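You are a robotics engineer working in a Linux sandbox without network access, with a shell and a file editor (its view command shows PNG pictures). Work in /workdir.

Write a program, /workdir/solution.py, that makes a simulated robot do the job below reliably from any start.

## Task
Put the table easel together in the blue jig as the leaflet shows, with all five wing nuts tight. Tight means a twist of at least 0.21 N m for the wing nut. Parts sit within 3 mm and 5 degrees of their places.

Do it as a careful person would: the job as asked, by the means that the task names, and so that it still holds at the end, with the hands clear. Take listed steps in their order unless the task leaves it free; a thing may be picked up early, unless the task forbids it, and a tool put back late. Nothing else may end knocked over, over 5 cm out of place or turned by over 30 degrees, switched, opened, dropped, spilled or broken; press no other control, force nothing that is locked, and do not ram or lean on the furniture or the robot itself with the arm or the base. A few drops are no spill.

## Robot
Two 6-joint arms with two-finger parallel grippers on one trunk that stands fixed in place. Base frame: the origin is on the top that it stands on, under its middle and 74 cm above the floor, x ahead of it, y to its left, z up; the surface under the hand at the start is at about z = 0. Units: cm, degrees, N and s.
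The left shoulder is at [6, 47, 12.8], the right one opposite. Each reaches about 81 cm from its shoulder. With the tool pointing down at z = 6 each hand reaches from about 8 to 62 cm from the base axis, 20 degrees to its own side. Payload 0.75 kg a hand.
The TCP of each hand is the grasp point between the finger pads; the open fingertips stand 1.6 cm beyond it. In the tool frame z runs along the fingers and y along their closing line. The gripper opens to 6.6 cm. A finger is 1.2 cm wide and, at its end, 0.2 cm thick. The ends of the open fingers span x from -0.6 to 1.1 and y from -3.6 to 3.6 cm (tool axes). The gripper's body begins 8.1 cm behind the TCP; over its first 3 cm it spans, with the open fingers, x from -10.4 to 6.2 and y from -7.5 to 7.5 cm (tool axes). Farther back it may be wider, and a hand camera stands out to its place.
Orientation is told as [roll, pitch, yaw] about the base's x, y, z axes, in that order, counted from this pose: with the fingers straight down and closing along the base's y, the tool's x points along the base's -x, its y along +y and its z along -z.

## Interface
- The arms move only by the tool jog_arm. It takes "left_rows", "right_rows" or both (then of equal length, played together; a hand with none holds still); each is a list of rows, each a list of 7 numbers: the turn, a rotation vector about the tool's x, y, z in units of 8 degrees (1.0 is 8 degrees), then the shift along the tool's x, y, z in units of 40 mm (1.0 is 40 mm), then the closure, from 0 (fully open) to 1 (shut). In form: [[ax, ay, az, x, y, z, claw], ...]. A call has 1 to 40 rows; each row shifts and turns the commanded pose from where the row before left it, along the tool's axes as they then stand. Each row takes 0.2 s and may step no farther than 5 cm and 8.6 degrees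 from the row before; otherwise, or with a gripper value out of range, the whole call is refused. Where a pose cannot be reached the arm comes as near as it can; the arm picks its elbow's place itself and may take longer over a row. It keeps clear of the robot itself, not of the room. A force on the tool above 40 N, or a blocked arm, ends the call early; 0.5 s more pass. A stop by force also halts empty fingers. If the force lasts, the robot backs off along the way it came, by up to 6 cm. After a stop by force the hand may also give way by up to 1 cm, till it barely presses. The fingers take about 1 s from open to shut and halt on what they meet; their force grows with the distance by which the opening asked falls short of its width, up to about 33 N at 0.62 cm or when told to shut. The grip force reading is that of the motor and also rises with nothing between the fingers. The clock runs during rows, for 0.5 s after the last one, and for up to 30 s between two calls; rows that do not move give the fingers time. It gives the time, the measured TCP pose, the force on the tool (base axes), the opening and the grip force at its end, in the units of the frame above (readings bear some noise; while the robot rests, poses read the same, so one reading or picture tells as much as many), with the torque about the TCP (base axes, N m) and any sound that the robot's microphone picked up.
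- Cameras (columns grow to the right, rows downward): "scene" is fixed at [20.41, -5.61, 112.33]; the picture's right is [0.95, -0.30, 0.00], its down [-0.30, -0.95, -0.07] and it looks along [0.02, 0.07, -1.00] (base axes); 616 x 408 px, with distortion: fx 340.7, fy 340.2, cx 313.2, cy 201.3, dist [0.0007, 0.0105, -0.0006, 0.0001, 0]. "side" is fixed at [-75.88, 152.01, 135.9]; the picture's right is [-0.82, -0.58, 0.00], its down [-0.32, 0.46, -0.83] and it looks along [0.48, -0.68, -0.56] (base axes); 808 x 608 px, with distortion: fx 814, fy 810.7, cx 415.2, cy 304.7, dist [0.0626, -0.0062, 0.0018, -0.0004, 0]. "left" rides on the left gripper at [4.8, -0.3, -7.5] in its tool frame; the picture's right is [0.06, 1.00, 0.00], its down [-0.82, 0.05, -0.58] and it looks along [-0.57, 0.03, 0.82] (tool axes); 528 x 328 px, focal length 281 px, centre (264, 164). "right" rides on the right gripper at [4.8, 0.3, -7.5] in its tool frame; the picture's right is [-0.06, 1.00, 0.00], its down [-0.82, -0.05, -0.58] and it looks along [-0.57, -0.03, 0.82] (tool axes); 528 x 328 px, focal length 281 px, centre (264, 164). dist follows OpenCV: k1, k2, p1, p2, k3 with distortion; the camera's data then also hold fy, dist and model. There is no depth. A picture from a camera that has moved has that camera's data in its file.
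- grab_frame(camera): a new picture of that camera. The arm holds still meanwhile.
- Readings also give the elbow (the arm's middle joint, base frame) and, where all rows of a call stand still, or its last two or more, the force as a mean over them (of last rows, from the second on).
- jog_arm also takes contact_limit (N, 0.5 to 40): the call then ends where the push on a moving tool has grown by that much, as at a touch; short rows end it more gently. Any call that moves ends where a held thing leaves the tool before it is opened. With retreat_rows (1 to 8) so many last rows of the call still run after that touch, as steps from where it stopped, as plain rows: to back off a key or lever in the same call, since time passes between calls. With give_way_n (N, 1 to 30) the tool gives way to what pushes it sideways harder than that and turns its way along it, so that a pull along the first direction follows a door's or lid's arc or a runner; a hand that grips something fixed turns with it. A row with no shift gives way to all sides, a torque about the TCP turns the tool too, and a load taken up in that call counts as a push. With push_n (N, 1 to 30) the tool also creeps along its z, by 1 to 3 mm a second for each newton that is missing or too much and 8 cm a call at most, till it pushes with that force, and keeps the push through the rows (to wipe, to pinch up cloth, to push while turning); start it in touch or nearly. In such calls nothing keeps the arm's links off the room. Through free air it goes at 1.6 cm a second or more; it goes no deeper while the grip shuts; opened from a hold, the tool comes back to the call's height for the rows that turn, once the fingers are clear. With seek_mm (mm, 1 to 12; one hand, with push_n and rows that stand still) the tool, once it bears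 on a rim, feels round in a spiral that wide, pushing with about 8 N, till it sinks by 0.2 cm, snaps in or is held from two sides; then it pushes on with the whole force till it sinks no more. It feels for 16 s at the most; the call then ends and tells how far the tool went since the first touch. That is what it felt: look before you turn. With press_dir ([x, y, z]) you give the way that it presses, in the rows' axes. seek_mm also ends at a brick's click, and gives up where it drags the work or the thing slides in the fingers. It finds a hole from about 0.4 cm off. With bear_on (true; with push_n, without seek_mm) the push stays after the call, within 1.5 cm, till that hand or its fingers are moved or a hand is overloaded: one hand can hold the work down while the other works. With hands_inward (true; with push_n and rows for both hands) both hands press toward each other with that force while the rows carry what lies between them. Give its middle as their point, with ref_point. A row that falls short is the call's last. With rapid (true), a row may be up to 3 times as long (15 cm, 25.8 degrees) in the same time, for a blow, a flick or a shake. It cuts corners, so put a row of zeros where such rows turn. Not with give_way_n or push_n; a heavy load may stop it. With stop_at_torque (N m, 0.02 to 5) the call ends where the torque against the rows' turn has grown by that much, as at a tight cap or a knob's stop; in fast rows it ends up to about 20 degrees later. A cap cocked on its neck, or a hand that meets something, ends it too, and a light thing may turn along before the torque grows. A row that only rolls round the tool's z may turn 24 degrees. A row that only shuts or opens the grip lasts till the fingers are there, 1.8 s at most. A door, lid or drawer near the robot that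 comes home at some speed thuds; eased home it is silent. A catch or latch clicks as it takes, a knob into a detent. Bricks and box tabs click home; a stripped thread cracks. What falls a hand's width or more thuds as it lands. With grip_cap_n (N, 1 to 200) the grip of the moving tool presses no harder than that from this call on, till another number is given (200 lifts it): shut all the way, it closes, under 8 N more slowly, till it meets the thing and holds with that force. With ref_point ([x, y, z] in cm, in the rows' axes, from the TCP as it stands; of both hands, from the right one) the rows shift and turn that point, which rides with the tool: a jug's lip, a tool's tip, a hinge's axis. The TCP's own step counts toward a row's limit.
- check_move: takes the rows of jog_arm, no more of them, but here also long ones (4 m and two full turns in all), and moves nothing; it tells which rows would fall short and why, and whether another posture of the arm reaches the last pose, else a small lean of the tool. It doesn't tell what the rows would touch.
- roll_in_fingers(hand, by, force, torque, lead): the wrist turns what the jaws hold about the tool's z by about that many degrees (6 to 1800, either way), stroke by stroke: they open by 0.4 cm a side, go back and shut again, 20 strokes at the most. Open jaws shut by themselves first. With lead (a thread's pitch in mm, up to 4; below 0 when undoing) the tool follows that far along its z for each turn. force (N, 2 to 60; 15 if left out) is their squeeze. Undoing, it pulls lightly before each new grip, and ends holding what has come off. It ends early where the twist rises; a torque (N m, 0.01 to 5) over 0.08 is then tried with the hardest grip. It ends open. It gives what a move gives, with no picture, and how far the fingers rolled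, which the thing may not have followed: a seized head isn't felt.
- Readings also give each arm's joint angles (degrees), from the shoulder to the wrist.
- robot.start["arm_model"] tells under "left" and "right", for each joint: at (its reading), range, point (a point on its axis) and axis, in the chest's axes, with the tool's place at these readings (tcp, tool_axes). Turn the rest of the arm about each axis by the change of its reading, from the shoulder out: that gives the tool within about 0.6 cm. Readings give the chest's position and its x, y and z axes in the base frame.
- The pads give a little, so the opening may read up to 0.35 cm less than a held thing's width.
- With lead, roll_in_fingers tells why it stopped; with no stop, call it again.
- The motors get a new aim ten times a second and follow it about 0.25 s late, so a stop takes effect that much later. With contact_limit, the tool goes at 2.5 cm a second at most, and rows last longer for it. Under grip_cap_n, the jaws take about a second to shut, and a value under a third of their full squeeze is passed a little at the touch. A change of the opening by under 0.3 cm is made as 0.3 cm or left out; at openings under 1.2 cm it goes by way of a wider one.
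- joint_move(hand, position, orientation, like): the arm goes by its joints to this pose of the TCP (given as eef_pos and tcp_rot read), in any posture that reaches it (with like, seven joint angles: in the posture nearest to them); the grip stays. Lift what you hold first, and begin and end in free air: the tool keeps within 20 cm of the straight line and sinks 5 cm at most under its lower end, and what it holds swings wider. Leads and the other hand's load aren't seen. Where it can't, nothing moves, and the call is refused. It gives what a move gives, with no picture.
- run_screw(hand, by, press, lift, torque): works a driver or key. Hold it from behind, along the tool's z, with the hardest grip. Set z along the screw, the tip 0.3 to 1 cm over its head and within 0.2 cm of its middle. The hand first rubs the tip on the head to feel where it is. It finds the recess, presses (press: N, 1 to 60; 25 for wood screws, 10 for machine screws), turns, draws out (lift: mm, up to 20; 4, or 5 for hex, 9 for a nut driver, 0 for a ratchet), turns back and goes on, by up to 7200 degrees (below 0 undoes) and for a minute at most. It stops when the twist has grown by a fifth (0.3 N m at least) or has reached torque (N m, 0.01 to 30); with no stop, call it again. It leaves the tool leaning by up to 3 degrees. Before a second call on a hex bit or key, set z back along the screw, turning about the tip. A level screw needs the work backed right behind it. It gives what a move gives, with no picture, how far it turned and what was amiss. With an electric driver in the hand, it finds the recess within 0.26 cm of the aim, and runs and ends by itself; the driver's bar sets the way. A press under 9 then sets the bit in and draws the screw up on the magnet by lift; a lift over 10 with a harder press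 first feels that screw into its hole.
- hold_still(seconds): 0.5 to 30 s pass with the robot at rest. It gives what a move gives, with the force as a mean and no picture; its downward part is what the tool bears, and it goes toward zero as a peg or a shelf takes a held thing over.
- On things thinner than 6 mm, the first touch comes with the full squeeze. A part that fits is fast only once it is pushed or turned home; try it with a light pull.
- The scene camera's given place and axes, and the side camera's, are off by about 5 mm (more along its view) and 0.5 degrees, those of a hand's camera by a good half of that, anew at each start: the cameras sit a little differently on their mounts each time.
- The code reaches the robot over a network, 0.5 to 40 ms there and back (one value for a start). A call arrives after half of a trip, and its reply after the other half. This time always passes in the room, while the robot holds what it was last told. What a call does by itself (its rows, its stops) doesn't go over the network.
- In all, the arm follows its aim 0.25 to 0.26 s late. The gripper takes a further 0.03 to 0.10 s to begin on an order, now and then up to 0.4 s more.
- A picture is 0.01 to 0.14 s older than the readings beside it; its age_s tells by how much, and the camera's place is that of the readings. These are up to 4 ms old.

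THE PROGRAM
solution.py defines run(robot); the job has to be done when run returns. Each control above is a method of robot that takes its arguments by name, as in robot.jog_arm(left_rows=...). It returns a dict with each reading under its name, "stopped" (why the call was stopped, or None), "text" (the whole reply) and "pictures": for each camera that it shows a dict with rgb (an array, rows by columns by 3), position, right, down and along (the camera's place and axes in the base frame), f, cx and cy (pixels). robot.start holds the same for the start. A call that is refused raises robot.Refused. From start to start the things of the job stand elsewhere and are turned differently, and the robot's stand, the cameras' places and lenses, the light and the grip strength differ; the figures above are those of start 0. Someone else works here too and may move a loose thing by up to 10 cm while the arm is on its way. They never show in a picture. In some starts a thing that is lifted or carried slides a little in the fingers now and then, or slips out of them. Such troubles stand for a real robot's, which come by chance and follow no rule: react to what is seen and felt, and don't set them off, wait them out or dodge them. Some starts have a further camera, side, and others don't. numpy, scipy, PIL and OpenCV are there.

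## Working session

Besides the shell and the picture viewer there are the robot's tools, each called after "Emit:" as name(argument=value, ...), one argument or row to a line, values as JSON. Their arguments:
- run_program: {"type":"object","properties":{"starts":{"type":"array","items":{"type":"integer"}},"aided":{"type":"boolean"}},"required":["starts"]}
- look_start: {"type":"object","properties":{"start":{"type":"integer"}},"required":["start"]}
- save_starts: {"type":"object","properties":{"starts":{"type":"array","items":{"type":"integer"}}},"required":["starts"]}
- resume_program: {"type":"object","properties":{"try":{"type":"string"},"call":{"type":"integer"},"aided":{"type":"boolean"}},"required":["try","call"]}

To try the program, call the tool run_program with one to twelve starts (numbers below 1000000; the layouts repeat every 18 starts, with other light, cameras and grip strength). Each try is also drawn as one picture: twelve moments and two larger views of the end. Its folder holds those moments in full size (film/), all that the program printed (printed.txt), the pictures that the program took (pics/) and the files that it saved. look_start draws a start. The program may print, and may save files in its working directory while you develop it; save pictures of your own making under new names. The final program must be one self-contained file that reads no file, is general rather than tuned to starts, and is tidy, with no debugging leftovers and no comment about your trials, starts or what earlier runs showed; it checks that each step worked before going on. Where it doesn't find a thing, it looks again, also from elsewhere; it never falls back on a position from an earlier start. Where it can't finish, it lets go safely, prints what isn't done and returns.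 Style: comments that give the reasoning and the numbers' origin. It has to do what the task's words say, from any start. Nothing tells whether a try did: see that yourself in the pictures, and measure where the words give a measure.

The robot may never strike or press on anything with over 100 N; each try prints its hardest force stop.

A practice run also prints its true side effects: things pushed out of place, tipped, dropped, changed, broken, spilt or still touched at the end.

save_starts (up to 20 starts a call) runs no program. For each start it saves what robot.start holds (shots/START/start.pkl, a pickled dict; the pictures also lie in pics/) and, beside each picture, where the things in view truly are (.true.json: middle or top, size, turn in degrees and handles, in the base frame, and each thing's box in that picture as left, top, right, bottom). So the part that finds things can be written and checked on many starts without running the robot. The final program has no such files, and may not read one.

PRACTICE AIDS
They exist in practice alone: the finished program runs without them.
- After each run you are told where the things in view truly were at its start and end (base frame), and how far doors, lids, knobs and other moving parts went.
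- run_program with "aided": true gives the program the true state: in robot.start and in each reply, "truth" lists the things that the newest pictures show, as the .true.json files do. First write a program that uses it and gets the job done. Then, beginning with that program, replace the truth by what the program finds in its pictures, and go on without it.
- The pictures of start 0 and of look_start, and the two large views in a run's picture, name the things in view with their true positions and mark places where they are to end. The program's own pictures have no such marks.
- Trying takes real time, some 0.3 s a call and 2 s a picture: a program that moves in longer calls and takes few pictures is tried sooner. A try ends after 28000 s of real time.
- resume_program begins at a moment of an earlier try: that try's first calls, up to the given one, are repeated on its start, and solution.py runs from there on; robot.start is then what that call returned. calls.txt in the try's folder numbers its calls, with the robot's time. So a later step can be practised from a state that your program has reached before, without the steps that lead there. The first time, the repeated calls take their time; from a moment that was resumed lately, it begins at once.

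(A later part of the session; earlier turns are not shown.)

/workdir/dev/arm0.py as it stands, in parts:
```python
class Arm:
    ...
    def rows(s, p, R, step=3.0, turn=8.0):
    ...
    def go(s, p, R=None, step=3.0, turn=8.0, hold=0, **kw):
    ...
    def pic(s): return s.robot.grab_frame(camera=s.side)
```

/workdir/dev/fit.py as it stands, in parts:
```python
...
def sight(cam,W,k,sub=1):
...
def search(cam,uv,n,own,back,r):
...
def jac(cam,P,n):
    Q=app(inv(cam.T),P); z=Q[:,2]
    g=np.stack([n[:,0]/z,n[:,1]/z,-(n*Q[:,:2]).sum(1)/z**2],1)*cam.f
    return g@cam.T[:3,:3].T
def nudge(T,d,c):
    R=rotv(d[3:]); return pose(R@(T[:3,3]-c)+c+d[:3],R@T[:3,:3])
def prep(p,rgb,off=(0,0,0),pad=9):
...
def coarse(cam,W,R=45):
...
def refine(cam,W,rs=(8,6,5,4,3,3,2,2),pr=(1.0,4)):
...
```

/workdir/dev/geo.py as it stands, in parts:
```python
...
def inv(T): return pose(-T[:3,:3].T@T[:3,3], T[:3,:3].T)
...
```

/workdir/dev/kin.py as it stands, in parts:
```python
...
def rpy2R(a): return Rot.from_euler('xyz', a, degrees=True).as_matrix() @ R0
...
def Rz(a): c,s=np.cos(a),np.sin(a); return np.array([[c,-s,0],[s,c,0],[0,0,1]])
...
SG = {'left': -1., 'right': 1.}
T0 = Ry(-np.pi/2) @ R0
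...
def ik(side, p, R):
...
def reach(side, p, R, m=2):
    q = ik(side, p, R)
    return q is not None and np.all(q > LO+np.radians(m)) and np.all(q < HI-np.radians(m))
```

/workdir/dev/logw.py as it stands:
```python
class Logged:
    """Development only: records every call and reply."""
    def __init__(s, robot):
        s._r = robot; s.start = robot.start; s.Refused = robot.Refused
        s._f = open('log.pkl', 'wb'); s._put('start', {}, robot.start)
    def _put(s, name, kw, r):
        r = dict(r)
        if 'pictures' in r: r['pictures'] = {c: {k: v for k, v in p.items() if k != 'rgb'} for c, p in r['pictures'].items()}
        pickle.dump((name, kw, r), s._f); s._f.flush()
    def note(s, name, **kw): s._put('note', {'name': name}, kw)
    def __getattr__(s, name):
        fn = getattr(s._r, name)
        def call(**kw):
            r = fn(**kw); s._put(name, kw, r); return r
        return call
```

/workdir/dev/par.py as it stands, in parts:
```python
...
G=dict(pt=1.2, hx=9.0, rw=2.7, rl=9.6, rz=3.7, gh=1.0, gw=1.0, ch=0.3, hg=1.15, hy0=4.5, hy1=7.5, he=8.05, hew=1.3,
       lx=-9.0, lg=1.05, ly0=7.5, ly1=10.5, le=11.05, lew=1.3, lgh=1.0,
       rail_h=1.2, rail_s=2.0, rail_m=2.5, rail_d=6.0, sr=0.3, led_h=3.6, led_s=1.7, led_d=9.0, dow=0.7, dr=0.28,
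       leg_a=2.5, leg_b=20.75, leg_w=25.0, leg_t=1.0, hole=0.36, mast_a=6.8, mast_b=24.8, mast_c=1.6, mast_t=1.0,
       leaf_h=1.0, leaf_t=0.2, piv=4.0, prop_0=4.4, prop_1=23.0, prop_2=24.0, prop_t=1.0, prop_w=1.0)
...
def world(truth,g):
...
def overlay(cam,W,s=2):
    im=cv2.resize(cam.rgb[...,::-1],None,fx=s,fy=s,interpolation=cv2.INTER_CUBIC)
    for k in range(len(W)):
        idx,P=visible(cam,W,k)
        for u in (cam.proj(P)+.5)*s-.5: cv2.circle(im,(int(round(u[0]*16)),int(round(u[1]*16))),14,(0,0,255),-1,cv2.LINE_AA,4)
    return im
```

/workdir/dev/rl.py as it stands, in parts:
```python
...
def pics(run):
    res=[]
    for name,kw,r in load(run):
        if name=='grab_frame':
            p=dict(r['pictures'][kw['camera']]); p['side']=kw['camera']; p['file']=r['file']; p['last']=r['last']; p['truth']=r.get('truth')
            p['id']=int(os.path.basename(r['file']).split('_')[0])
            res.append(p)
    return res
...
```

View /workdir/v/a.png

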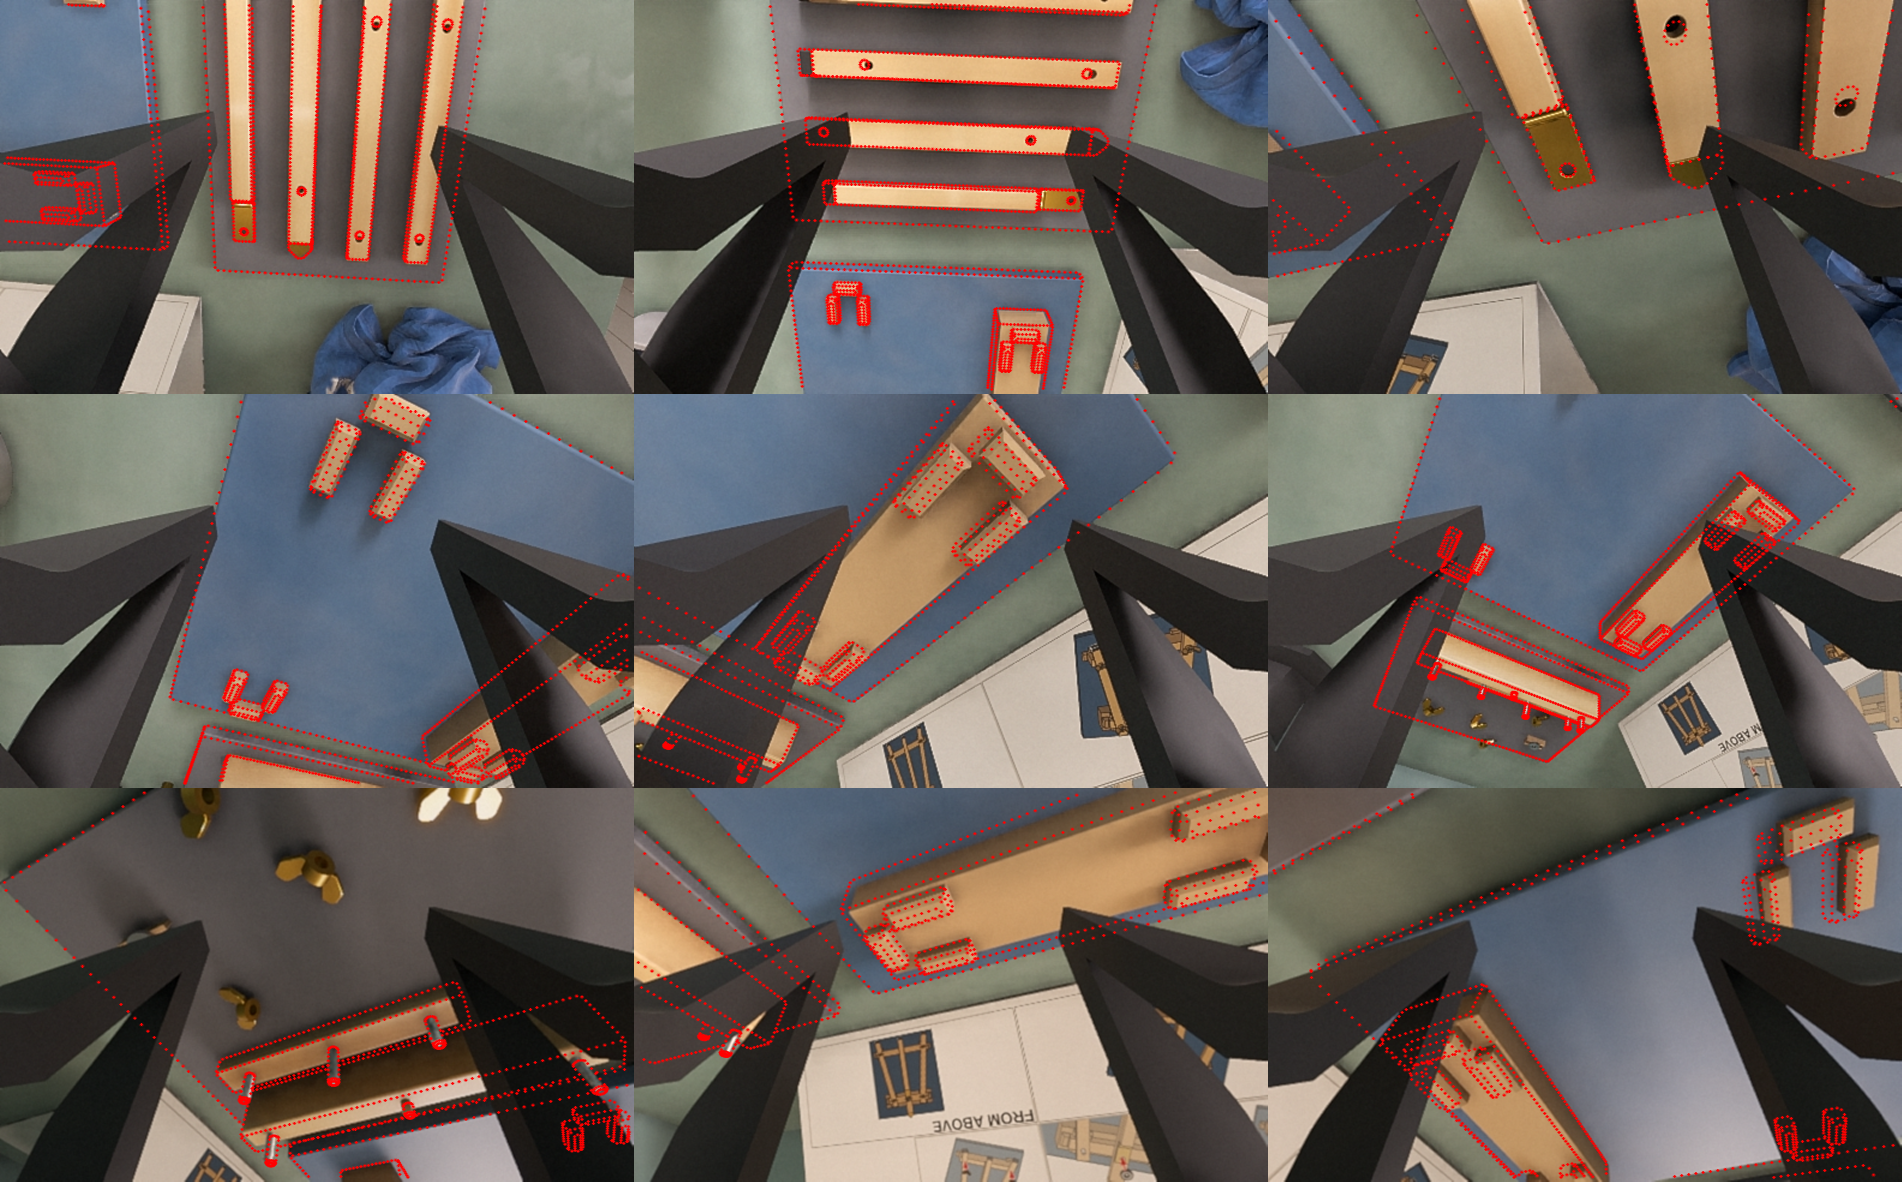

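```bash
cd /workdir && cat > dev/geofit.py <<'EOF'
from fit import *; import rl, pickle, kin
from scipy.spatial import cKDTree
import par
MK={'jig':jig,'rail':rail,'ledge':ledge,'leg':leg,'mast':mast,'prop':prop}
def dgeo(name,g,keys):
    if name not in MK: return {}
    s0=MK[name](g); out={}
    key=lambda s:np.c_[s.E[:,:3],0.2*(s.E[:,6:9]+s.E[:,9:12]),s.owner]
    for k in keys:
        g2=dict(g); g2[k]+=1e-4; s1=MK[name](g2); d,i=cKDTree(key(s1)).query(key(s0))
        D=(s1.E[i,:3]-s0.E[:,:3])/1e-4; D[d>3e-4]=0
        if abs(D).max()>1e-3: out[k]=D
    return out
def joint(sets,g,keys,rs,pr=(1.0,4)):
    """sets: list of (cams, W)"""
    for r in rs:
        DG={n:dgeo(n,g,keys) for n in MK}
        nk=len(keys); N=nk+sum(6*len(c)+3*len(W) for c,W in sets); H=np.eye(N)*1e-6; H[:nk,:nk]+=np.eye(nk)*30; b=np.zeros(N); rows=[]; o0=nk; lay=[]
        for cams,W in sets:
            ow=o0; oc=o0+3*len(W); o0=oc+6*len(cams); lay.append((ow,oc))
            for k,w in enumerate(W):
                if len(w)==3: w.append(w[2].copy())
                h=np.diag([1/0.03**2,1/0.03**2,1/np.radians(.05 if w[0]=='jig' else .3)**2])*(30 if w[0]=='jig' else 3); s=slice(ow+3*k,ow+3*k+3); H[s,s]+=h
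                b[s]-=h@np.r_[(w[2]-w[3])[:2,3],Rot.from_matrix(w[2][:3,:3]@w[3][:3,:3].T).as_rotvec()[2]]
            W3=[w[:3] for w in W]
            for i,cam in enumerate(cams):
                h=np.diag([1/pr[0]**2]*3+[1/np.radians(pr[1])**2]*3)*3; c=cam.T[:3,3]; s=slice(oc+6*i,oc+6*i+6); H[s,s]+=h
                b[s]-=h@np.r_[c-cam.T0[:3,3],Rot.from_matrix(cam.T[:3,:3]@cam.T0[:3,:3].T).as_rotvec()]
                for k,(name,sh,T) in enumerate(W3):
                    idx,P,uv,n,own,back=sight(cam,W3,k)
                    if not len(idx): continue
                    off,w,same=search(cam,uv,n,own,back,r); gr=jac(cam,P,n); dg=DG.get(name,{})
                    cols=list(range(oc+6*i,oc+6*i+6))+list(range(ow+3*k,ow+3*k+3))+[keys.index(x) for x in dg]
                    J=np.column_stack([-gr,-np.cross(P-c,gr),gr[:,:2],np.cross(P-T[:3,3],gr)[:,2]]+[((D[idx]@T[:3,:3].T)*gr).sum(1) for D in dg.values()])
                    rows.append((np.array(cols),J,off,w,cam))
        d=np.zeros(N)
        for it in range(5):
            H2,b2=H.copy(),b.copy()
            for cols,J,o,w0,cam in rows:
                w=w0/(1+((o-J@d[cols])/(r/4))**2); H2[np.ix_(cols,cols)]+=(J.T*w)@J; b2[cols]+=(J.T*w)@o
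            d=np.linalg.solve(H2,b2)
        for i,k in enumerate(keys): g[k]=float(g[k]+d[i])
        for (cams,W),(ow,oc) in zip(sets,lay):
            for k,w in enumerate(W):
                x=d[ow+3*k:ow+3*k+3]; w[2]=nudge(w[2],np.r_[x[:2],0,0,0,x[2]],w[2][:3,3])
                if w[0] in MK: w[1]=MK[w[0]](g)
            for i,cam in enumerate(cams): cam.T=nudge(cam.T,d[oc+6*i:oc+6*i+6],cam.T[:3,3]); cam.H=H2[oc+6*i:oc+6*i+6,oc+6*i:oc+6*i+6]; cam.n=0; cam.good=0
        for cols,J,o,w0,cam in rows: cam.n+=len(o); cam.good+=(w0*(abs(o-J@d[cols])<0.8)).sum()
        print(r,round(sum(c.good for cs,_ in sets for c in cs)/sum(c.n for cs,_ in sets for c in cs),3))
    sd=np.sqrt(np.diag(np.linalg.inv(H2))[:nk])
    print({k:round(g[k],2) for k in keys})
def loadset(run,g):
    P=rl.pics(run); T={}
    for p in P:
        for t in p['truth']: T[(t['name'],tuple(t['centre']))]=t
    W=world(list(T.values()),g); cams=[]
    for p in P:
        cam=prep(p,rl.rgb(p)); coarse(cam,W); refine(cam,W); cams.append(cam)
    return cams,W
EOF
cat > dev/t2.py <<'EOF'
import sys; sys.path.insert(0,'dev')
from geofit import *
G.update(rl=10.1,hy0=5.2,hy1=8.2,he=8.7,leg_a=2.2,leg_b=20.45,leg_t=1.1,mast_t=1.1)
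cams,W=loadset('4',G); cams=[c for c in cams if c.id not in (73,76,114,116)]
joint([(cams,W)],G,list(G),(6,5,4,4,3,3,3,2,2))
pickle.dump(G,open('dev/G.pkl','wb'))
ims=[overlay(c,[w[:3] for w in W],1.8) for c in cams if c.id in (21,23,43,62)]
cv2.imwrite('v/a.png',np.vstack([np.hstack(ims[i:i+2]) for i in (0,2)]))
EOF
export OMP_NUM_THREADS=1; time python3 dev/t2.py
cat dev/kin.py dev/logw.py dev/arm0.py > solution.py; cat >> solution.py <<'EOF'
np.set_printoptions(suppress=True)
def run(robot):
    robot = Logged(robot)
    L = Arm(robot, 'left'); A = Arm(robot, 'right')
    rng = np.random.default_rng(int(abs(robot.start['right_eef_pos'][0]*100)))
    tr = {t['name']: np.array(t['centre']) for t in robot.start['truth']}
    j = tr['easel jig']
    for arm in (A, L):
        sg = SG[arm.side]; other = L if arm is A else A
        other.go([30, 35*sg, 25], rpy2R([0,0,0]))
        n = 0
        while n < 26:
            if n % 4 == 3: tgt = tr['head rail' if arm is A else 'easel mast'] + [rng.uniform(-4,4), rng.uniform(-3,3), 0]
            else: tgt = j + [rng.choice([-9, 9, 0]), rng.uniform(-10,10), 0]
            dist = rng.uniform(16, 30)
            yaw = sg*45 + rng.uniform(-110, 110)
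            tilt = rng.normal(size=2) * (0 if n % 2 else 13)
            R = Rz(np.radians(yaw)) @ rpy2R([tilt[0], tilt[1], 0])
            a = np.radians(35-13); d = R @ np.array([-np.sin(a), 0, np.cos(a)])
            p = tgt - d*dist - R @ np.array([4.8, 0, -7.5])
            if p[2] < 10 or p[0] > j[0]+12 or p[0] < 18 or not reach(arm.side, p, R, 5): continue
            if (p - 10*R[:,0] - 8*R[:,2])[0] > j[0]+24: continue
            q = ik(arm.side, p, R)
            if q[1] < -0.25: continue
            ok = all(reach(arm.side, arm.cp+(p-arm.cp)*s, arm.cR @ Rot.from_rotvec(Rot.from_matrix(arm.cR.T@R).as_rotvec()*s).as_matrix(), 4) for s in np.linspace(0,1,30)[1:])
            if not ok: continue
            arm.go(p, R, hold=1); arm.pic(); n += 1
EOF
```

```text
6 0.471
5 0.511
4 0.526
4 0.528
3 0.535
3 0.54
3 0.542
2 0.548
2 0.546
{'pt': 1.4, 'hx': 9.1, 'rw': 2.39, 'rl': 9.54, 'rz': 3.59, 'gh': 0.84, 'gw': 1.16, 'ch': 0.21, 'hg': 1.13, 'hy0': 4.56, 'hy1': 7.57, 'he': 8.1, 'hew': 1.22, 'lx': -9.01, 'lg': 1.03, 'ly0': 7.52, 'ly1': 10.56, 'le': 11.1, 'lew': 1.22, 'lgh': 0.79, 'rail_h': 1.14, 'rail_s': 1.95, 'rail_m': 2.57, 'rail_d': 6.03, 'sr': 0.29, 'led_h': 3.32, 'led_s': 1.87, 'led_d': 9.26, 'dow': 1.05, 'dr': 0.21, 'leg_a': 2.17, 'leg_b': 20.41, 'leg_w': 25.08, 'leg_t': 1.18, 'hole': 0.29, 'mast_a': 6.96, 'mast_b': 24.99, 'mast_c': 1.74, 'mast_t': 1.17, 'leaf_h': 1.01, 'leaf_t': 0.13, 'piv': 4.04, 'prop_0': 4.21, 'prop_1': 23.22, 'prop_2': 24.18, 'prop_t': 0.87, 'prop_w': 0.98}
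real	0m39.496s
user	0m39.173s
sys	0m0.299s
```

View /workdir/v/a.png

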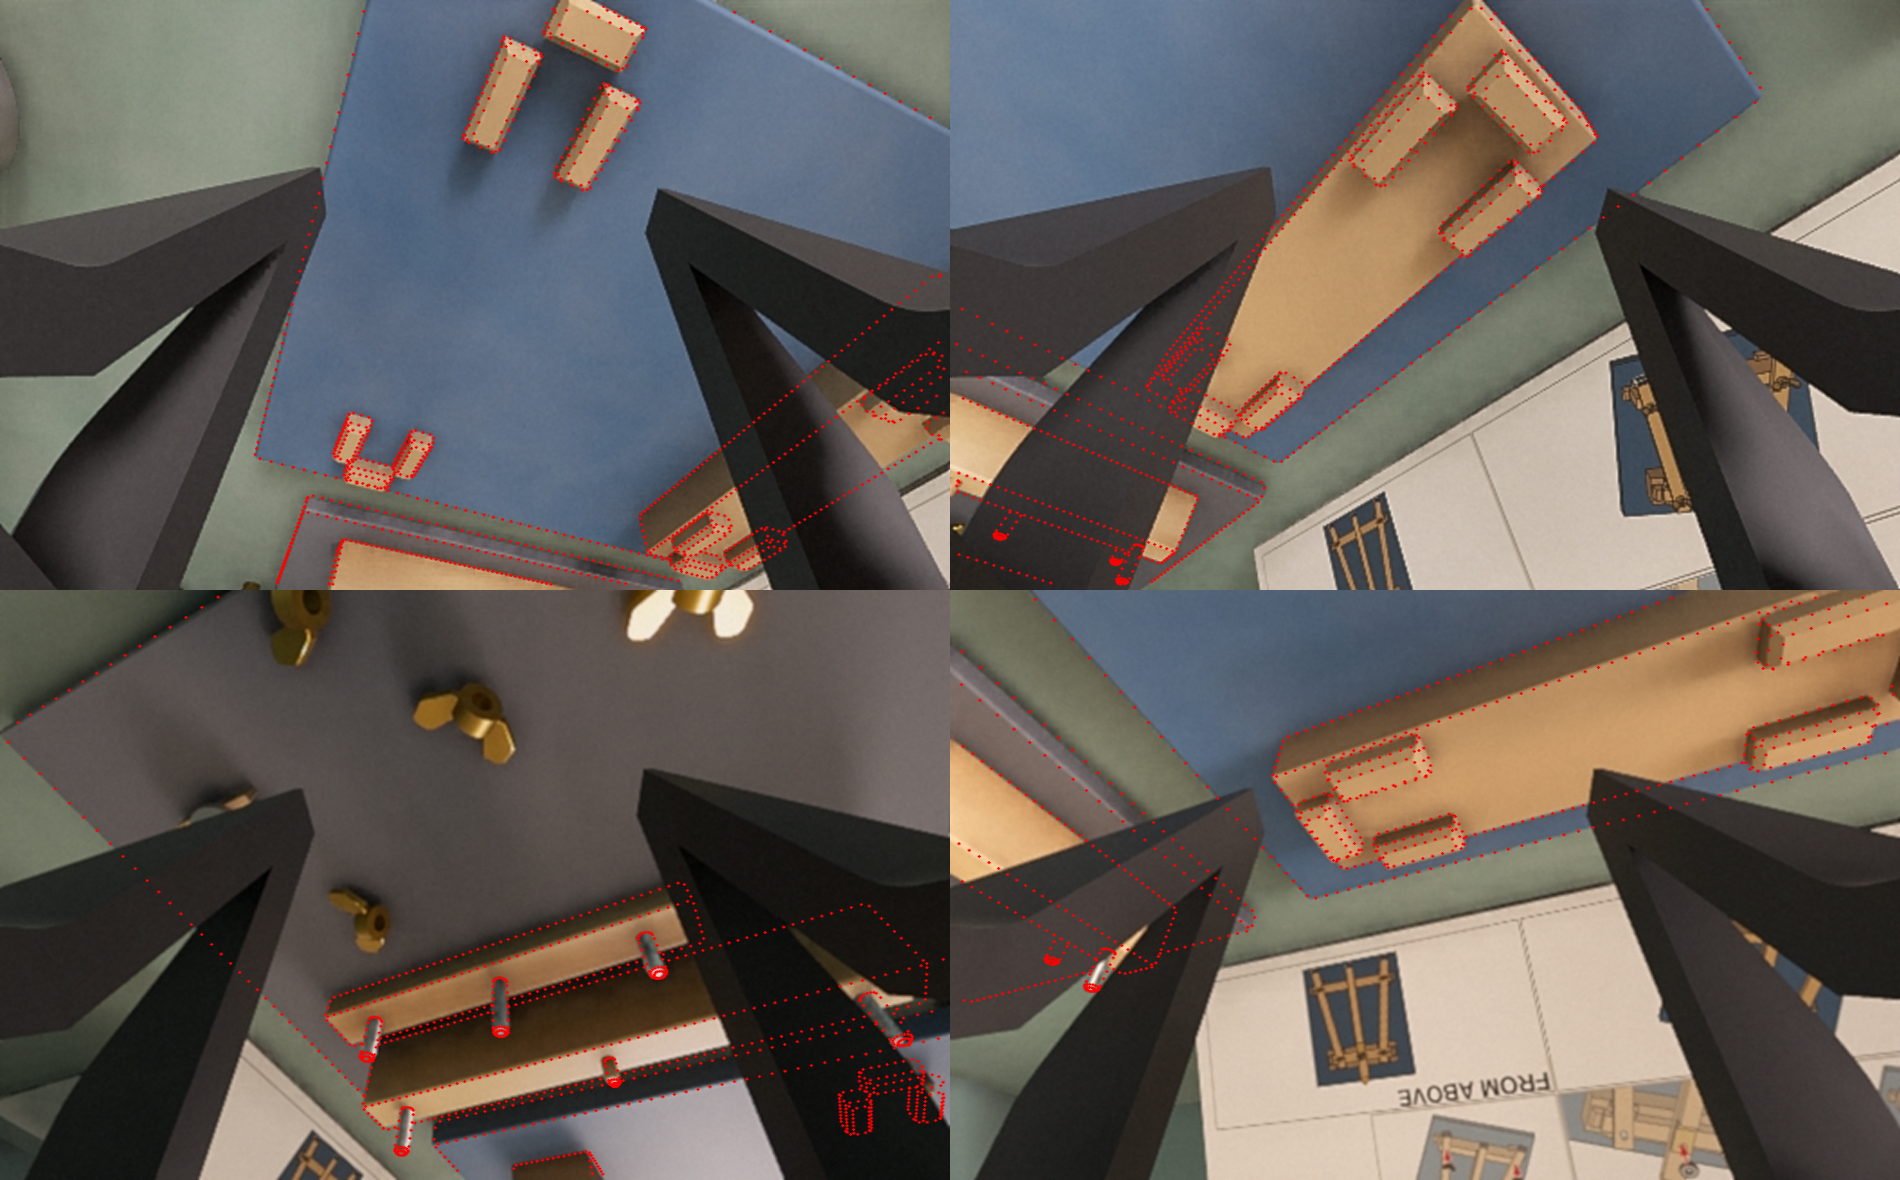

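Emit:
run_program(
  starts=[8,13,26],
  aided=true,
)

```text
start 8: the program ran to its end; ended at 161 s after 106 calls; force stops 0; side effects: none; picture: runs/005_start8/film.png
truly, at the start (base frame, cm): picture ledge middle [32.5, -25.8, 3.8], turned 5.0 degrees; head rail middle [32.9, -31.0, 3.0], turned 5.0 degrees; easel leg middle [31.9, 39.9, 1.7], turned -89.0 degrees; easel leg middle [32.1, 34.3, 1.7], turned -89.0 degrees; easel mast middle [32.3, 28.7, 1.7], turned -89.0 degrees; hinged prop middle [42.3, 23.3, 1.5], turned -89.0 degrees; thick washer middle [42.6, -39.0, 2.1], turned -85.0 degrees; wing nut middle [18.5, -34.9, 0.9], turned 50.0 degrees; wing nut middle [24.5, -45.3, 1.6], turned 23.0 degrees; wing nut middle [40.7, -42.7, 1.6], turned -158.0 degrees; wing nut middle [46.5, -37.6, 1.6], turned -110.0 degrees; wing nut middle [28.1, -35.7, 1.6], turned -34.0 degrees; easel jig middle [30.5, -1.6, 2.4], turned -90.0 degrees; rail board middle [33.2, -33.8, 1.0], turned -85.0 degrees; prop leg middle [30.2, 23.1, 1.6], turned to 0.0 degrees (shut 0.0, open 30.0); easel leaflet middle [60.9, -1.1, 13.3], turned -91.0 degrees
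truly, at the end (base frame, cm): picture ledge middle [32.5, -25.8, 3.8], turned 5.0 degrees; head rail middle [32.9, -31.0, 3.0], turned 5.0 degrees; easel leg middle [31.9, 39.9, 1.7], turned -89.0 degrees; easel leg middle [32.1, 34.3, 1.7], turned -89.0 degrees; easel mast middle [32.3, 28.7, 1.7], turned -89.0 degrees; hinged prop middle [42.3, 23.3, 1.5], turned -89.0 degrees; thick washer middle [42.6, -39.0, 2.1], turned -85.0 degrees; wing nut middle [18.5, -34.9, 0.9], turned 50.0 degrees; wing nut middle [24.5, -45.3, 1.6], turned 23.0 degrees; wing nut middle [40.7, -42.7, 1.6], turned -158.0 degrees; wing nut middle [46.5, -37.6, 1.6], turned -110.0 degrees; wing nut middle [28.1, -35.7, 1.6], turned -34.0 degrees; prop leg middle [30.2, 23.1, 1.6], turned to 0.0 degrees (shut 0.0, open 30.0); rail board middle [33.2, -33.8, 1.0], turned -85.0 degrees; easel jig middle [30.5, -1.6, 2.4], turned -90.0 degrees; easel leaflet middle [60.9, -1.1, 13.3], turned -91.0 degrees
truly, parts that move: prop leg turns from 0 (shut) to 30 (open) degrees: 0 at the start, 0 to 0 on the way, 0 at the end
  12.45] [ -1.1  -5.  -38.3] err [0.14 0.33 0.14] [-0.5 -0.4 -0.2] F [-2.7, 11.1, -3.1]  97.5
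l cmd [37.66  3.14 15.34] [  0.    0.  -57.8] err [0.34 0.32 0.33] [-0.5 -0.2  0.5] F [-10.7, 14.5, -5.9]  99.6
l cmd [26.73 11.98 20.65] [ -0.2  -3.5 -56. ] err [ 0.28  0.25 -0.55] [ 0.3  0.2 -0.1] F [6.4, -9.2, 2.1]  101.5
l cmd [35.17 32.74 20.75] [   0.     0.  -153.3] err [ 0.08  0.05 -0.36] [-0.9  0.4  0.2] F [8.2, -5.0, 2.5]  104.9
l cmd [19.37 -0.74 12.61] [ 12.7   9.4 -97.8] err [-0.07  0.13  0.16] [-0.5 -0.4 -0.4] F [-2.3, 14.2, -2.7]  108.2
l cmd [38.16  0.18 12.53] [  0.    0.  -54.9] err [0.22 0.14 0.43] [-0.7 -0.2  0.3] F [-11.1, 15.5, -4.2]  110.3
l cmd [31.08  7.88 18.97] [   0.8    6.8 -106.2] err [-0.08 -0.21 -0.55] [-0.   0.3  0.3] F [8.6, -14.5, 2.2]  112.5
l cmd [34.6 34.3 14.6] [   0.     0.  -110.9] err [-0.08 -0.14 -0.4 ] [-0.7  0.4  0.1] F [8.0, -4.0, 0.6]  115.2
l cmd [20.81 -4.18 10.89] [ 2.1  6.5 -6.8] err [0.15 0.17 0.46] [-0.3 -0.4 -0.3] F [-6.2, 16.9, -2.1]  118.7
l cmd [30.8   3.47 15.4 ] [  0.    0.  -94.9] err [-0.01 -0.03 -0.67] [0.3 0.4 0.5] F [9.4, -16.3, 2.1]  121.9
l cmd [32.13 -4.52 13.21] [   8.9   -5.6 -137. ] err [-0.15  0.31  0.23] [-0.1 -0.3  0.2] F [-7.9, 14.3, -2.4]  123.8
l cmd [33.55 27.84 10.22] [ 0.   0.  10.3] err [-0.11 -0.11 -0.36] [-0.8  0.6 -0.5] F [7.9, -5.4, -0.4]  128.3
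l cmd [40.5   3.53 15.6 ] [   3.3    5.3 -133.1] err [-0.04  0.29  0.31] [-1. -0.  0.] F [-10.9, 15.9, -4.7]  132.7
l cmd [31.81  3.31 13.23] [   0.     0.  -120.1] err [-0.08  0.07 -0.82] [ 0.4  0.3 -0.2] F [8.5, -15.3, 1.1]  134.2
l cmd [23.97  9.59 13.4 ] [   7.7   -7.8 -140.6] err [ 0.02  0.04 -0.41] [-0.   0.3  0.1] F [6.3, -10.6, 1.4]  135.8
l cmd [31.44 30.45 17.85] [  0.    0.  -19.6] err [-0.11  0.07 -0.65] [-0.6  0.9 -0.3] F [1.5, -1.8, -4.8]  139.7
l cmd [26.66 -0.7  14.24] [ 11.3   0.2 -45.3] err [-0.1   0.47  0.33] [-0.7  0.  -0. ] F [-5.3, 15.9, -4.0]  142.6
l cmd [23.66  2.83 13.43] [   0.     0.  -143.5] err [ 0.12 -0.   -0.67] [ 0.4  0.  -0.2] F [4.8, -13.7, -0.2]  146.0
l cmd [38.4  -2.43 14.15] [-12.1  15.8  33.1] err [-0.11  0.19  0.36] [-0.6 -0.1 -0.4] F [-3.4, 3.0, 0.9]  151.3
l cmd [35.63 29.95 12.34] [   0.     0.  -142.5] err [ 0.13  0.   -0.37] [-1.1  0.8 -0.1] F [7.6, -4.7, -0.6]  156.6
l cmd [33.76  0.85 17.15] [   9.6   -7.3 -139.9] err [-0.17  0.32  0.13] [-0.7 -0.4 -0.3] F [-8.2, 12.0, -3.6]  159.4
l cmd [40.05 13.41 21.84] [  0.    0.  -95.2] err [-0.22  0.13 -0.98] [-0.   1.  -0.1] F [7.9, -6.9, 0.0]  161.3

start 13: the program ran to its end; ended at 159 s after 106 calls; force stops 0; side effects: none; picture: runs/005_start13/film.png
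truly, at the start (base frame, cm): picture ledge middle [37.9, -24.5, 3.8], turned 154.0 degrees; head rail middle [37.4, -32.5, 3.0], turned 0.0 degrees; easel leg middle [38.4, 41.7, 1.7], turned -91.0 degrees; easel leg middle [38.3, 36.1, 1.7], turned -91.0 degrees; easel mast middle [38.4, 30.5, 1.7], turned -91.0 degrees; hinged prop middle [48.2, 24.8, 1.5], turned -91.0 degrees; thick washer middle [46.4, -41.4, 2.1], turned -90.0 degrees; wing nut middle [24.2, -33.0, 1.6], turned -46.0 degrees; wing nut middle [29.1, -39.3, 1.6], turned 108.0 degrees; wing nut middle [49.9, -43.7, 1.6], turned -114.0 degrees; wing nut middle [50.9, -34.3, 1.6], turned -137.0 degrees; wing nut middle [42.4, -37.2, 1.6], turned 15.0 degrees; easel jig middle [35.5, -1.6, 2.4], turned -90.0 degrees; rail board middle [37.4, -35.3, 1.0], turned -90.0 degrees; prop leg middle [36.0, 24.9, 1.6], turned to 0.0 degrees (shut 0.0, open 30.0); easel leaflet middle [64.7, -2.6, 13.3], turned -86.0 degrees
truly, at the end (base frame, cm): picture ledge middle [37.9, -24.5, 3.8], turned 154.0 degrees; head rail middle [37.4, -32.5, 3.0], turned 0.0 degrees; easel leg middle [38.4, 41.7, 1.7], turned -91.0 degrees; easel leg middle [38.3, 36.1, 1.7], turned -91.0 degrees; easel mast middle [38.4, 30.5, 1.7], turned -91.0 degrees; hinged prop middle [48.2, 24.8, 1.5], turned -91.0 degrees; thick washer middle [46.4, -41.4, 2.1], turned -90.0 degrees; wing nut middle [24.2, -33.0, 1.6], turned -46.0 degrees; wing nut middle [29.1, -39.3, 1.6], turned 108.0 degrees; wing nut middle [49.9, -43.7, 1.6], turned -114.0 degrees; wing nut middle [50.9, -34.3, 1.6], turned -137.0 degrees; wing nut middle [42.4, -37.2, 1.6], turned 15.0 degrees; easel jig middle [35.5, -1.6, 2.4], turned -90.0 degrees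; prop leg middle [36.0, 24.9, 1.6], turned to 0.0 degrees (shut 0.0, open 30.0); easel leaflet middle [64.7, -2.6, 13.3], turned -86.0 degrees; rail board middle [37.4, -35.3, 1.0], turned -90.0 degrees
truly, parts that move: prop leg turns from 0 (shut) to 30 (open) degrees: 0 at the start, 0 to 0 on the way, 0 at the end
, -5.4, 0.8]  94.0
l cmd [25.82  5.81 15.01] [ -4.8  -9.2 -72.2] err [-0.04  0.48  0.2 ] [-0.1 -0.3  0.3] F [-3.9, 8.8, -3.2]  96.7
l cmd [30.06  6.55 17.83] [   0.     0.  -142.8] err [-0.17  0.29  0.14] [-0.2 -0.2 -0. ] F [-4.5, 8.0, -2.7]  99.2
l cmd [19.1   2.9  19.23] [-2.6 -7.6 22.9] err [0.02 0.24 0.11] [ 0.  -0.4 -0.3] F [-3.1, 11.3, -4.5]  104.1
l cmd [36.2  35.4  14.03] [  0.    0.  -45.8] err [-0.09  0.17  0.03] [-0.5 -0.2  0.1] F [-4.4, 1.9, -0.7]  107.4
l cmd [29.28  1.66 12.48] [  -8.8   -1.2 -126. ] err [-0.11  0.27  0.15] [-0.3 -0.7  0.4] F [-7.3, 12.8, -2.4]  110.6
l cmd [24.61  6.   11.48] [ 0.   0.  -6.7] err [ 0.13 -0.03 -0.64] [0.5 0.1 0. ] F [5.8, -12.4, -0.9]  114.3
l cmd [23.82 -0.8  22.02] [0.8 9.3 6.8] err [0.15 0.04 0.28] [-0.  -0.5  0.2] F [-7.9, 16.3, -7.3]  116.0
l cmd [38.74 34.74 19.68] [   0.     0.  -102.4] err [-0.24  0.28 -0.33] [-0.3  0.6  0.4] F [9.9, -3.0, 3.2]  119.5
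l cmd [24.82 13.21 15.12] [-19.8   0.6 -21.1] err [0.14 0.19 0.51] [-0.6 -0.7 -0.1] F [0.2, -1.0, 4.0]  122.5
l cmd [46.21  9.69 15.53] [   0.     0.  -118.9] err [0.   0.04 0.34] [-0.2 -0.2  0.5] F [-14.6, 13.3, -5.5]  125.8
l cmd [30.69  5.44 14.7 ] [ 13.5  -2.2 -47.9] err [ 0.19 -0.   -0.64] [ 0.3 -0.  -0.3] F [6.4, -12.3, -0.7]  128.5
l cmd [35.12 32.67 17.7 ] [ 0.   0.  -7.8] err [ 0.19  0.1  -0.08] [-0.2  0.1  0. ] F [8.0, -4.9, 0.8]  131.2
l cmd [35.06 13.85 11.88] [-11.2 -16.9 -65.2] err [-0.3   0.4   0.13] [ 0.  -0.1  0.1] F [-6.4, 6.2, -1.2]  133.5
l cmd [22.4   2.48 17.15] [  0.   0. -12.] err [-0.23  0.35  0.14] [ 0.2 -0.6 -0.2] F [-3.1, 11.2, -4.0]  135.9
l cmd [44.18  8.69 13.38] [ -4.6 -10.2 -75.8] err [0.33 0.54 0.04] [ 0.1 -0.3  0.5] F [-11.2, 9.1, -2.6]  138.4
l cmd [33.16 28.71 14.03] [ 0.   0.  -4.8] err [0.2  0.01 0.06] [-0.4 -0.1 -0.2] F [8.1, -5.4, -0.9]  141.1
l cmd [37.49  6.87 13.81] [  -1.8    3.2 -147. ] err [-0.    0.33  0.26] [-0.2 -0.4  0.2] F [-8.3, 10.5, -3.0]  145.4
l cmd [23.41  5.45 18.26] [  0.    0.  -48.2] err [ 0.05  0.08 -0.71] [ 0.9 -0.3  0.1] F [4.5, -10.1, 0.8]  148.8
l cmd [25.78 12.39 19.69] [-12.6  -1.5 -50.7] err [ 0.19  0.03 -0.45] [ 0.5 -0.   0.3] F [6.2, -9.1, 2.3]  150.1
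l cmd [39.15 35.38 16.12] [  0.   0. -95.] err [-0.1  -0.3  -0.12] [-0.5  0.2  0.2] F [6.2, -1.9, 3.0]  152.6
l cmd [23.51 -7.18 18.7 ] [-15.2   9.6  12.4] err [-0.28  0.24  0.31] [ 0.1 -0.7  0. ] F [-5.8, 15.4, -4.7]  156.6
l cmd [42.87  6.66 11.06] [ 0.   0.  19.2] err [-0.12  0.28  0.48] [-0.2 -0.2  0.5] F [-10.5, 10.9, -2.5]  159.1

start 26: the program ran to its end; ended at 156 s after 106 calls; force stops 0; side effects: none; picture: runs/005_start26/film.png
truly, at the start (base frame, cm): picture ledge middle [32.5, -25.8, 3.8], turned 5.0 degrees; head rail middle [32.9, -31.0, 3.0], turned 5.0 degrees; easel leg middle [31.9, 39.9, 1.7], turned -89.0 degrees; easel leg middle [32.0, 34.3, 1.7], turned -89.0 degrees; easel mast middle [32.3, 28.8, 1.7], turned -89.0 degrees; hinged prop middle [42.3, 23.4, 1.5], turned -89.0 degrees; thick washer middle [42.6, -39.0, 2.1], turned -85.0 degrees; wing nut middle [18.5, -34.9, 0.9], turned 50.0 degrees; wing nut middle [24.5, -45.3, 1.6], turned 23.0 degrees; wing nut middle [40.7, -42.7, 1.6], turned -158.0 degrees; wing nut middle [46.5, -37.6, 1.6], turned -110.0 degrees; wing nut middle [28.1, -35.7, 1.6], turned -34.0 degrees; easel jig middle [30.5, -1.6, 2.4], turned -90.0 degrees; prop leg middle [30.1, 23.1, 1.6], turned to 0.0 degrees (shut 0.0, open 30.0); rail board middle [33.2, -33.7, 1.0], turned -85.0 degrees; easel leaflet middle [60.9, -1.1, 13.3], turned -91.0 degrees
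truly, at the end (base frame, cm): picture ledge middle [32.5, -25.8, 3.8], turned 5.0 degrees; head rail middle [32.9, -31.0, 3.0], turned 5.0 degrees; easel leg middle [31.9, 39.9, 1.7], turned -89.0 degrees; easel leg middle [32.0, 34.3, 1.7], turned -89.0 degrees; easel mast middle [32.3, 28.8, 1.7], turned -89.0 degrees; hinged prop middle [42.3, 23.4, 1.5], turned -89.0 degrees; thick washer middle [42.6, -39.0, 2.1], turned -85.0 degrees; wing nut middle [18.5, -34.9, 0.9], turned 50.0 degrees; wing nut middle [24.5, -45.3, 1.6], turned 23.0 degrees; wing nut middle [40.7, -42.7, 1.6], turned -158.0 degrees; wing nut middle [46.5, -37.6, 1.6], turned -110.0 degrees; wing nut middle [28.1, -35.7, 1.6], turned -34.0 degrees; easel jig middle [30.5, -1.6, 2.4], turned -90.0 degrees; prop leg middle [30.1, 23.1, 1.6], turned to 0.0 degrees (shut 0.0, open 30.0); rail board middle [33.2, -33.7, 1.0], turned -85.0 degrees; leg board middle [32.2, 31.5, 0.6], turned -89.0 degrees
truly, parts that move: prop leg turns from 0 (shut) to 30 (open) degrees: 0 at the start, 0 to 0 on the way, 0 at the end
 4.37 10.98] [ -20.2  -22.9 -122.3] err [-0.11 -0.14  0.25] [-0.4  0.  -0.2] F [-14.5, 14.0, -2.6]  94.1
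l cmd [19.11  4.43 13.65] [  0.    0.  -30.5] err [-0.09  0.03 -0.64] [ 0.7  0.2 -0.2] F [-0.1, 2.3, -4.8]  97.4
l cmd [32.13  3.87 14.41] [   3.3    2.7 -145. ] err [-0.04  0.15  0.19] [-0.1  0.   0. ] F [-6.0, 11.1, -3.1]  101.1
l cmd [33.74 32.48 14.41] [   0.     0.  -139.1] err [-0.01 -0.07 -0.05] [-0.5  0.4  0.2] F [8.5, -5.4, -0.3]  103.9
l cmd [27.81 15.92 12.8 ] [  38.1  -15.6 -128.7] err [ 0.01 -0.04  0.48] [-0.9 -0.2 -0. ] F [0.9, 1.0, 4.8]  105.8
l cmd [20.54  0.42 16.61] [  0.   0. -76.] err [0.07 0.1  0.14] [-0.3 -0.5 -0.1] F [-3.4, 13.4, -4.3]  108.1
l cmd [40.23 10.35 15.49] [-20.2  16.5  -8.1] err [-0.05  0.25  0.09] [-0.3  0.1  0.1] F [-9.6, 7.4, -1.8]  110.8
l cmd [38.08 32.47 19.55] [   0.     0.  -145.3] err [ 0.01 -0.   -0.42] [-0.5  0.9  0.3] F [9.0, -5.0, 2.6]  115.2
l cmd [23.69  8.68 12.86] [   0.3   -0.6 -149.3] err [-0.05  0.35  0.22] [-0.1 -0.2  0. ] F [-4.4, 8.4, -0.8]  117.9
l cmd [28.73  2.4  12.77] [  0.   0. -43.] err [-0.12  0.13  0.17] [-0.1 -0.1 -0.1] F [-6.6, 11.8, -2.2]  121.4
l cmd [31.82  0.67 11.67] [  10.8   -7.4 -138. ] err [ 0.08  0.05 -0.51] [0.6 0.3 0.2] F [3.4, -5.6, -1.5]  124.6
l cmd [34.26 33.35 15.48] [   0.     0.  -115.7] err [ 0.09 -0.25 -0.2 ] [-0.8  0.3  0.4] F [8.0, -4.2, 0.7]  127.5
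l cmd [27.05 -1.49 13.97] [-5.2 -5.  50. ] err [0.06 0.15 0.25] [-0.  -0.2 -0.1] F [-5.2, 15.0, -3.6]  132.4
l cmd [18.81 -6.11 13.49] [0.  0.  7.6] err [0.18 0.05 0.18] [-0.  -0.7  0.5] F [-4.2, 17.8, -3.9]  134.3
l cmd [26.41 15.16 14.44] [   7.9  -24.6 -129. ] err [ 0.12 -0.11 -0.33] [-0.2  0.1 -0.1] F [6.1, -7.7, -0.1]  138.7
l cmd [38.94 33.12 14.91] [   0.     0.  -143.5] err [-0.26  0.09 -0.03] [-1.   0.2  0.2] F [-7.1, 3.3, -4.3]  141.0
l cmd [23.52  9.22 18.78] [ -4.   -9.8 -95.6] err [0.05 0.14 0.02] [ 0.3 -0.2 -0.1] F [-3.6, 7.1, -2.6]  143.7
l cmd [19.49  6.04 19.95] [  0.    0.  -67.8] err [0.09 0.28 0.08] [-0.3 -0.5  0.1] F [-3.1, 8.7, -2.2]  145.2
l cmd [24.53  8.28 16.77] [  1.4  -7.3 -19.1] err [ 0.09 -0.09 -0.52] [ 0.5  0.1 -0.1] F [4.7, -10.3, 0.9]  147.4
l cmd [30.99 33.   11.88] [   0.     0.  -107.6] err [ 0.09 -0.22 -0.33] [-0.3  0.6  0.1] F [7.6, -4.1, 0.0]  150.5
l cmd [40.63  1.98 10.58] [  -0.4   -7.6 -112.9] err [-0.04  0.1   0.15] [ 0.3  0.  -0.2] F [-13.1, 15.0, -3.1]  153.6
l cmd [20.35  2.73 12.21] [  0.    0.  -58.5] err [ 0.25  0.14 -0.93] [ 0.8 -0.2 -0.2] F [4.6, -13.7, 1.0]  155.8
```

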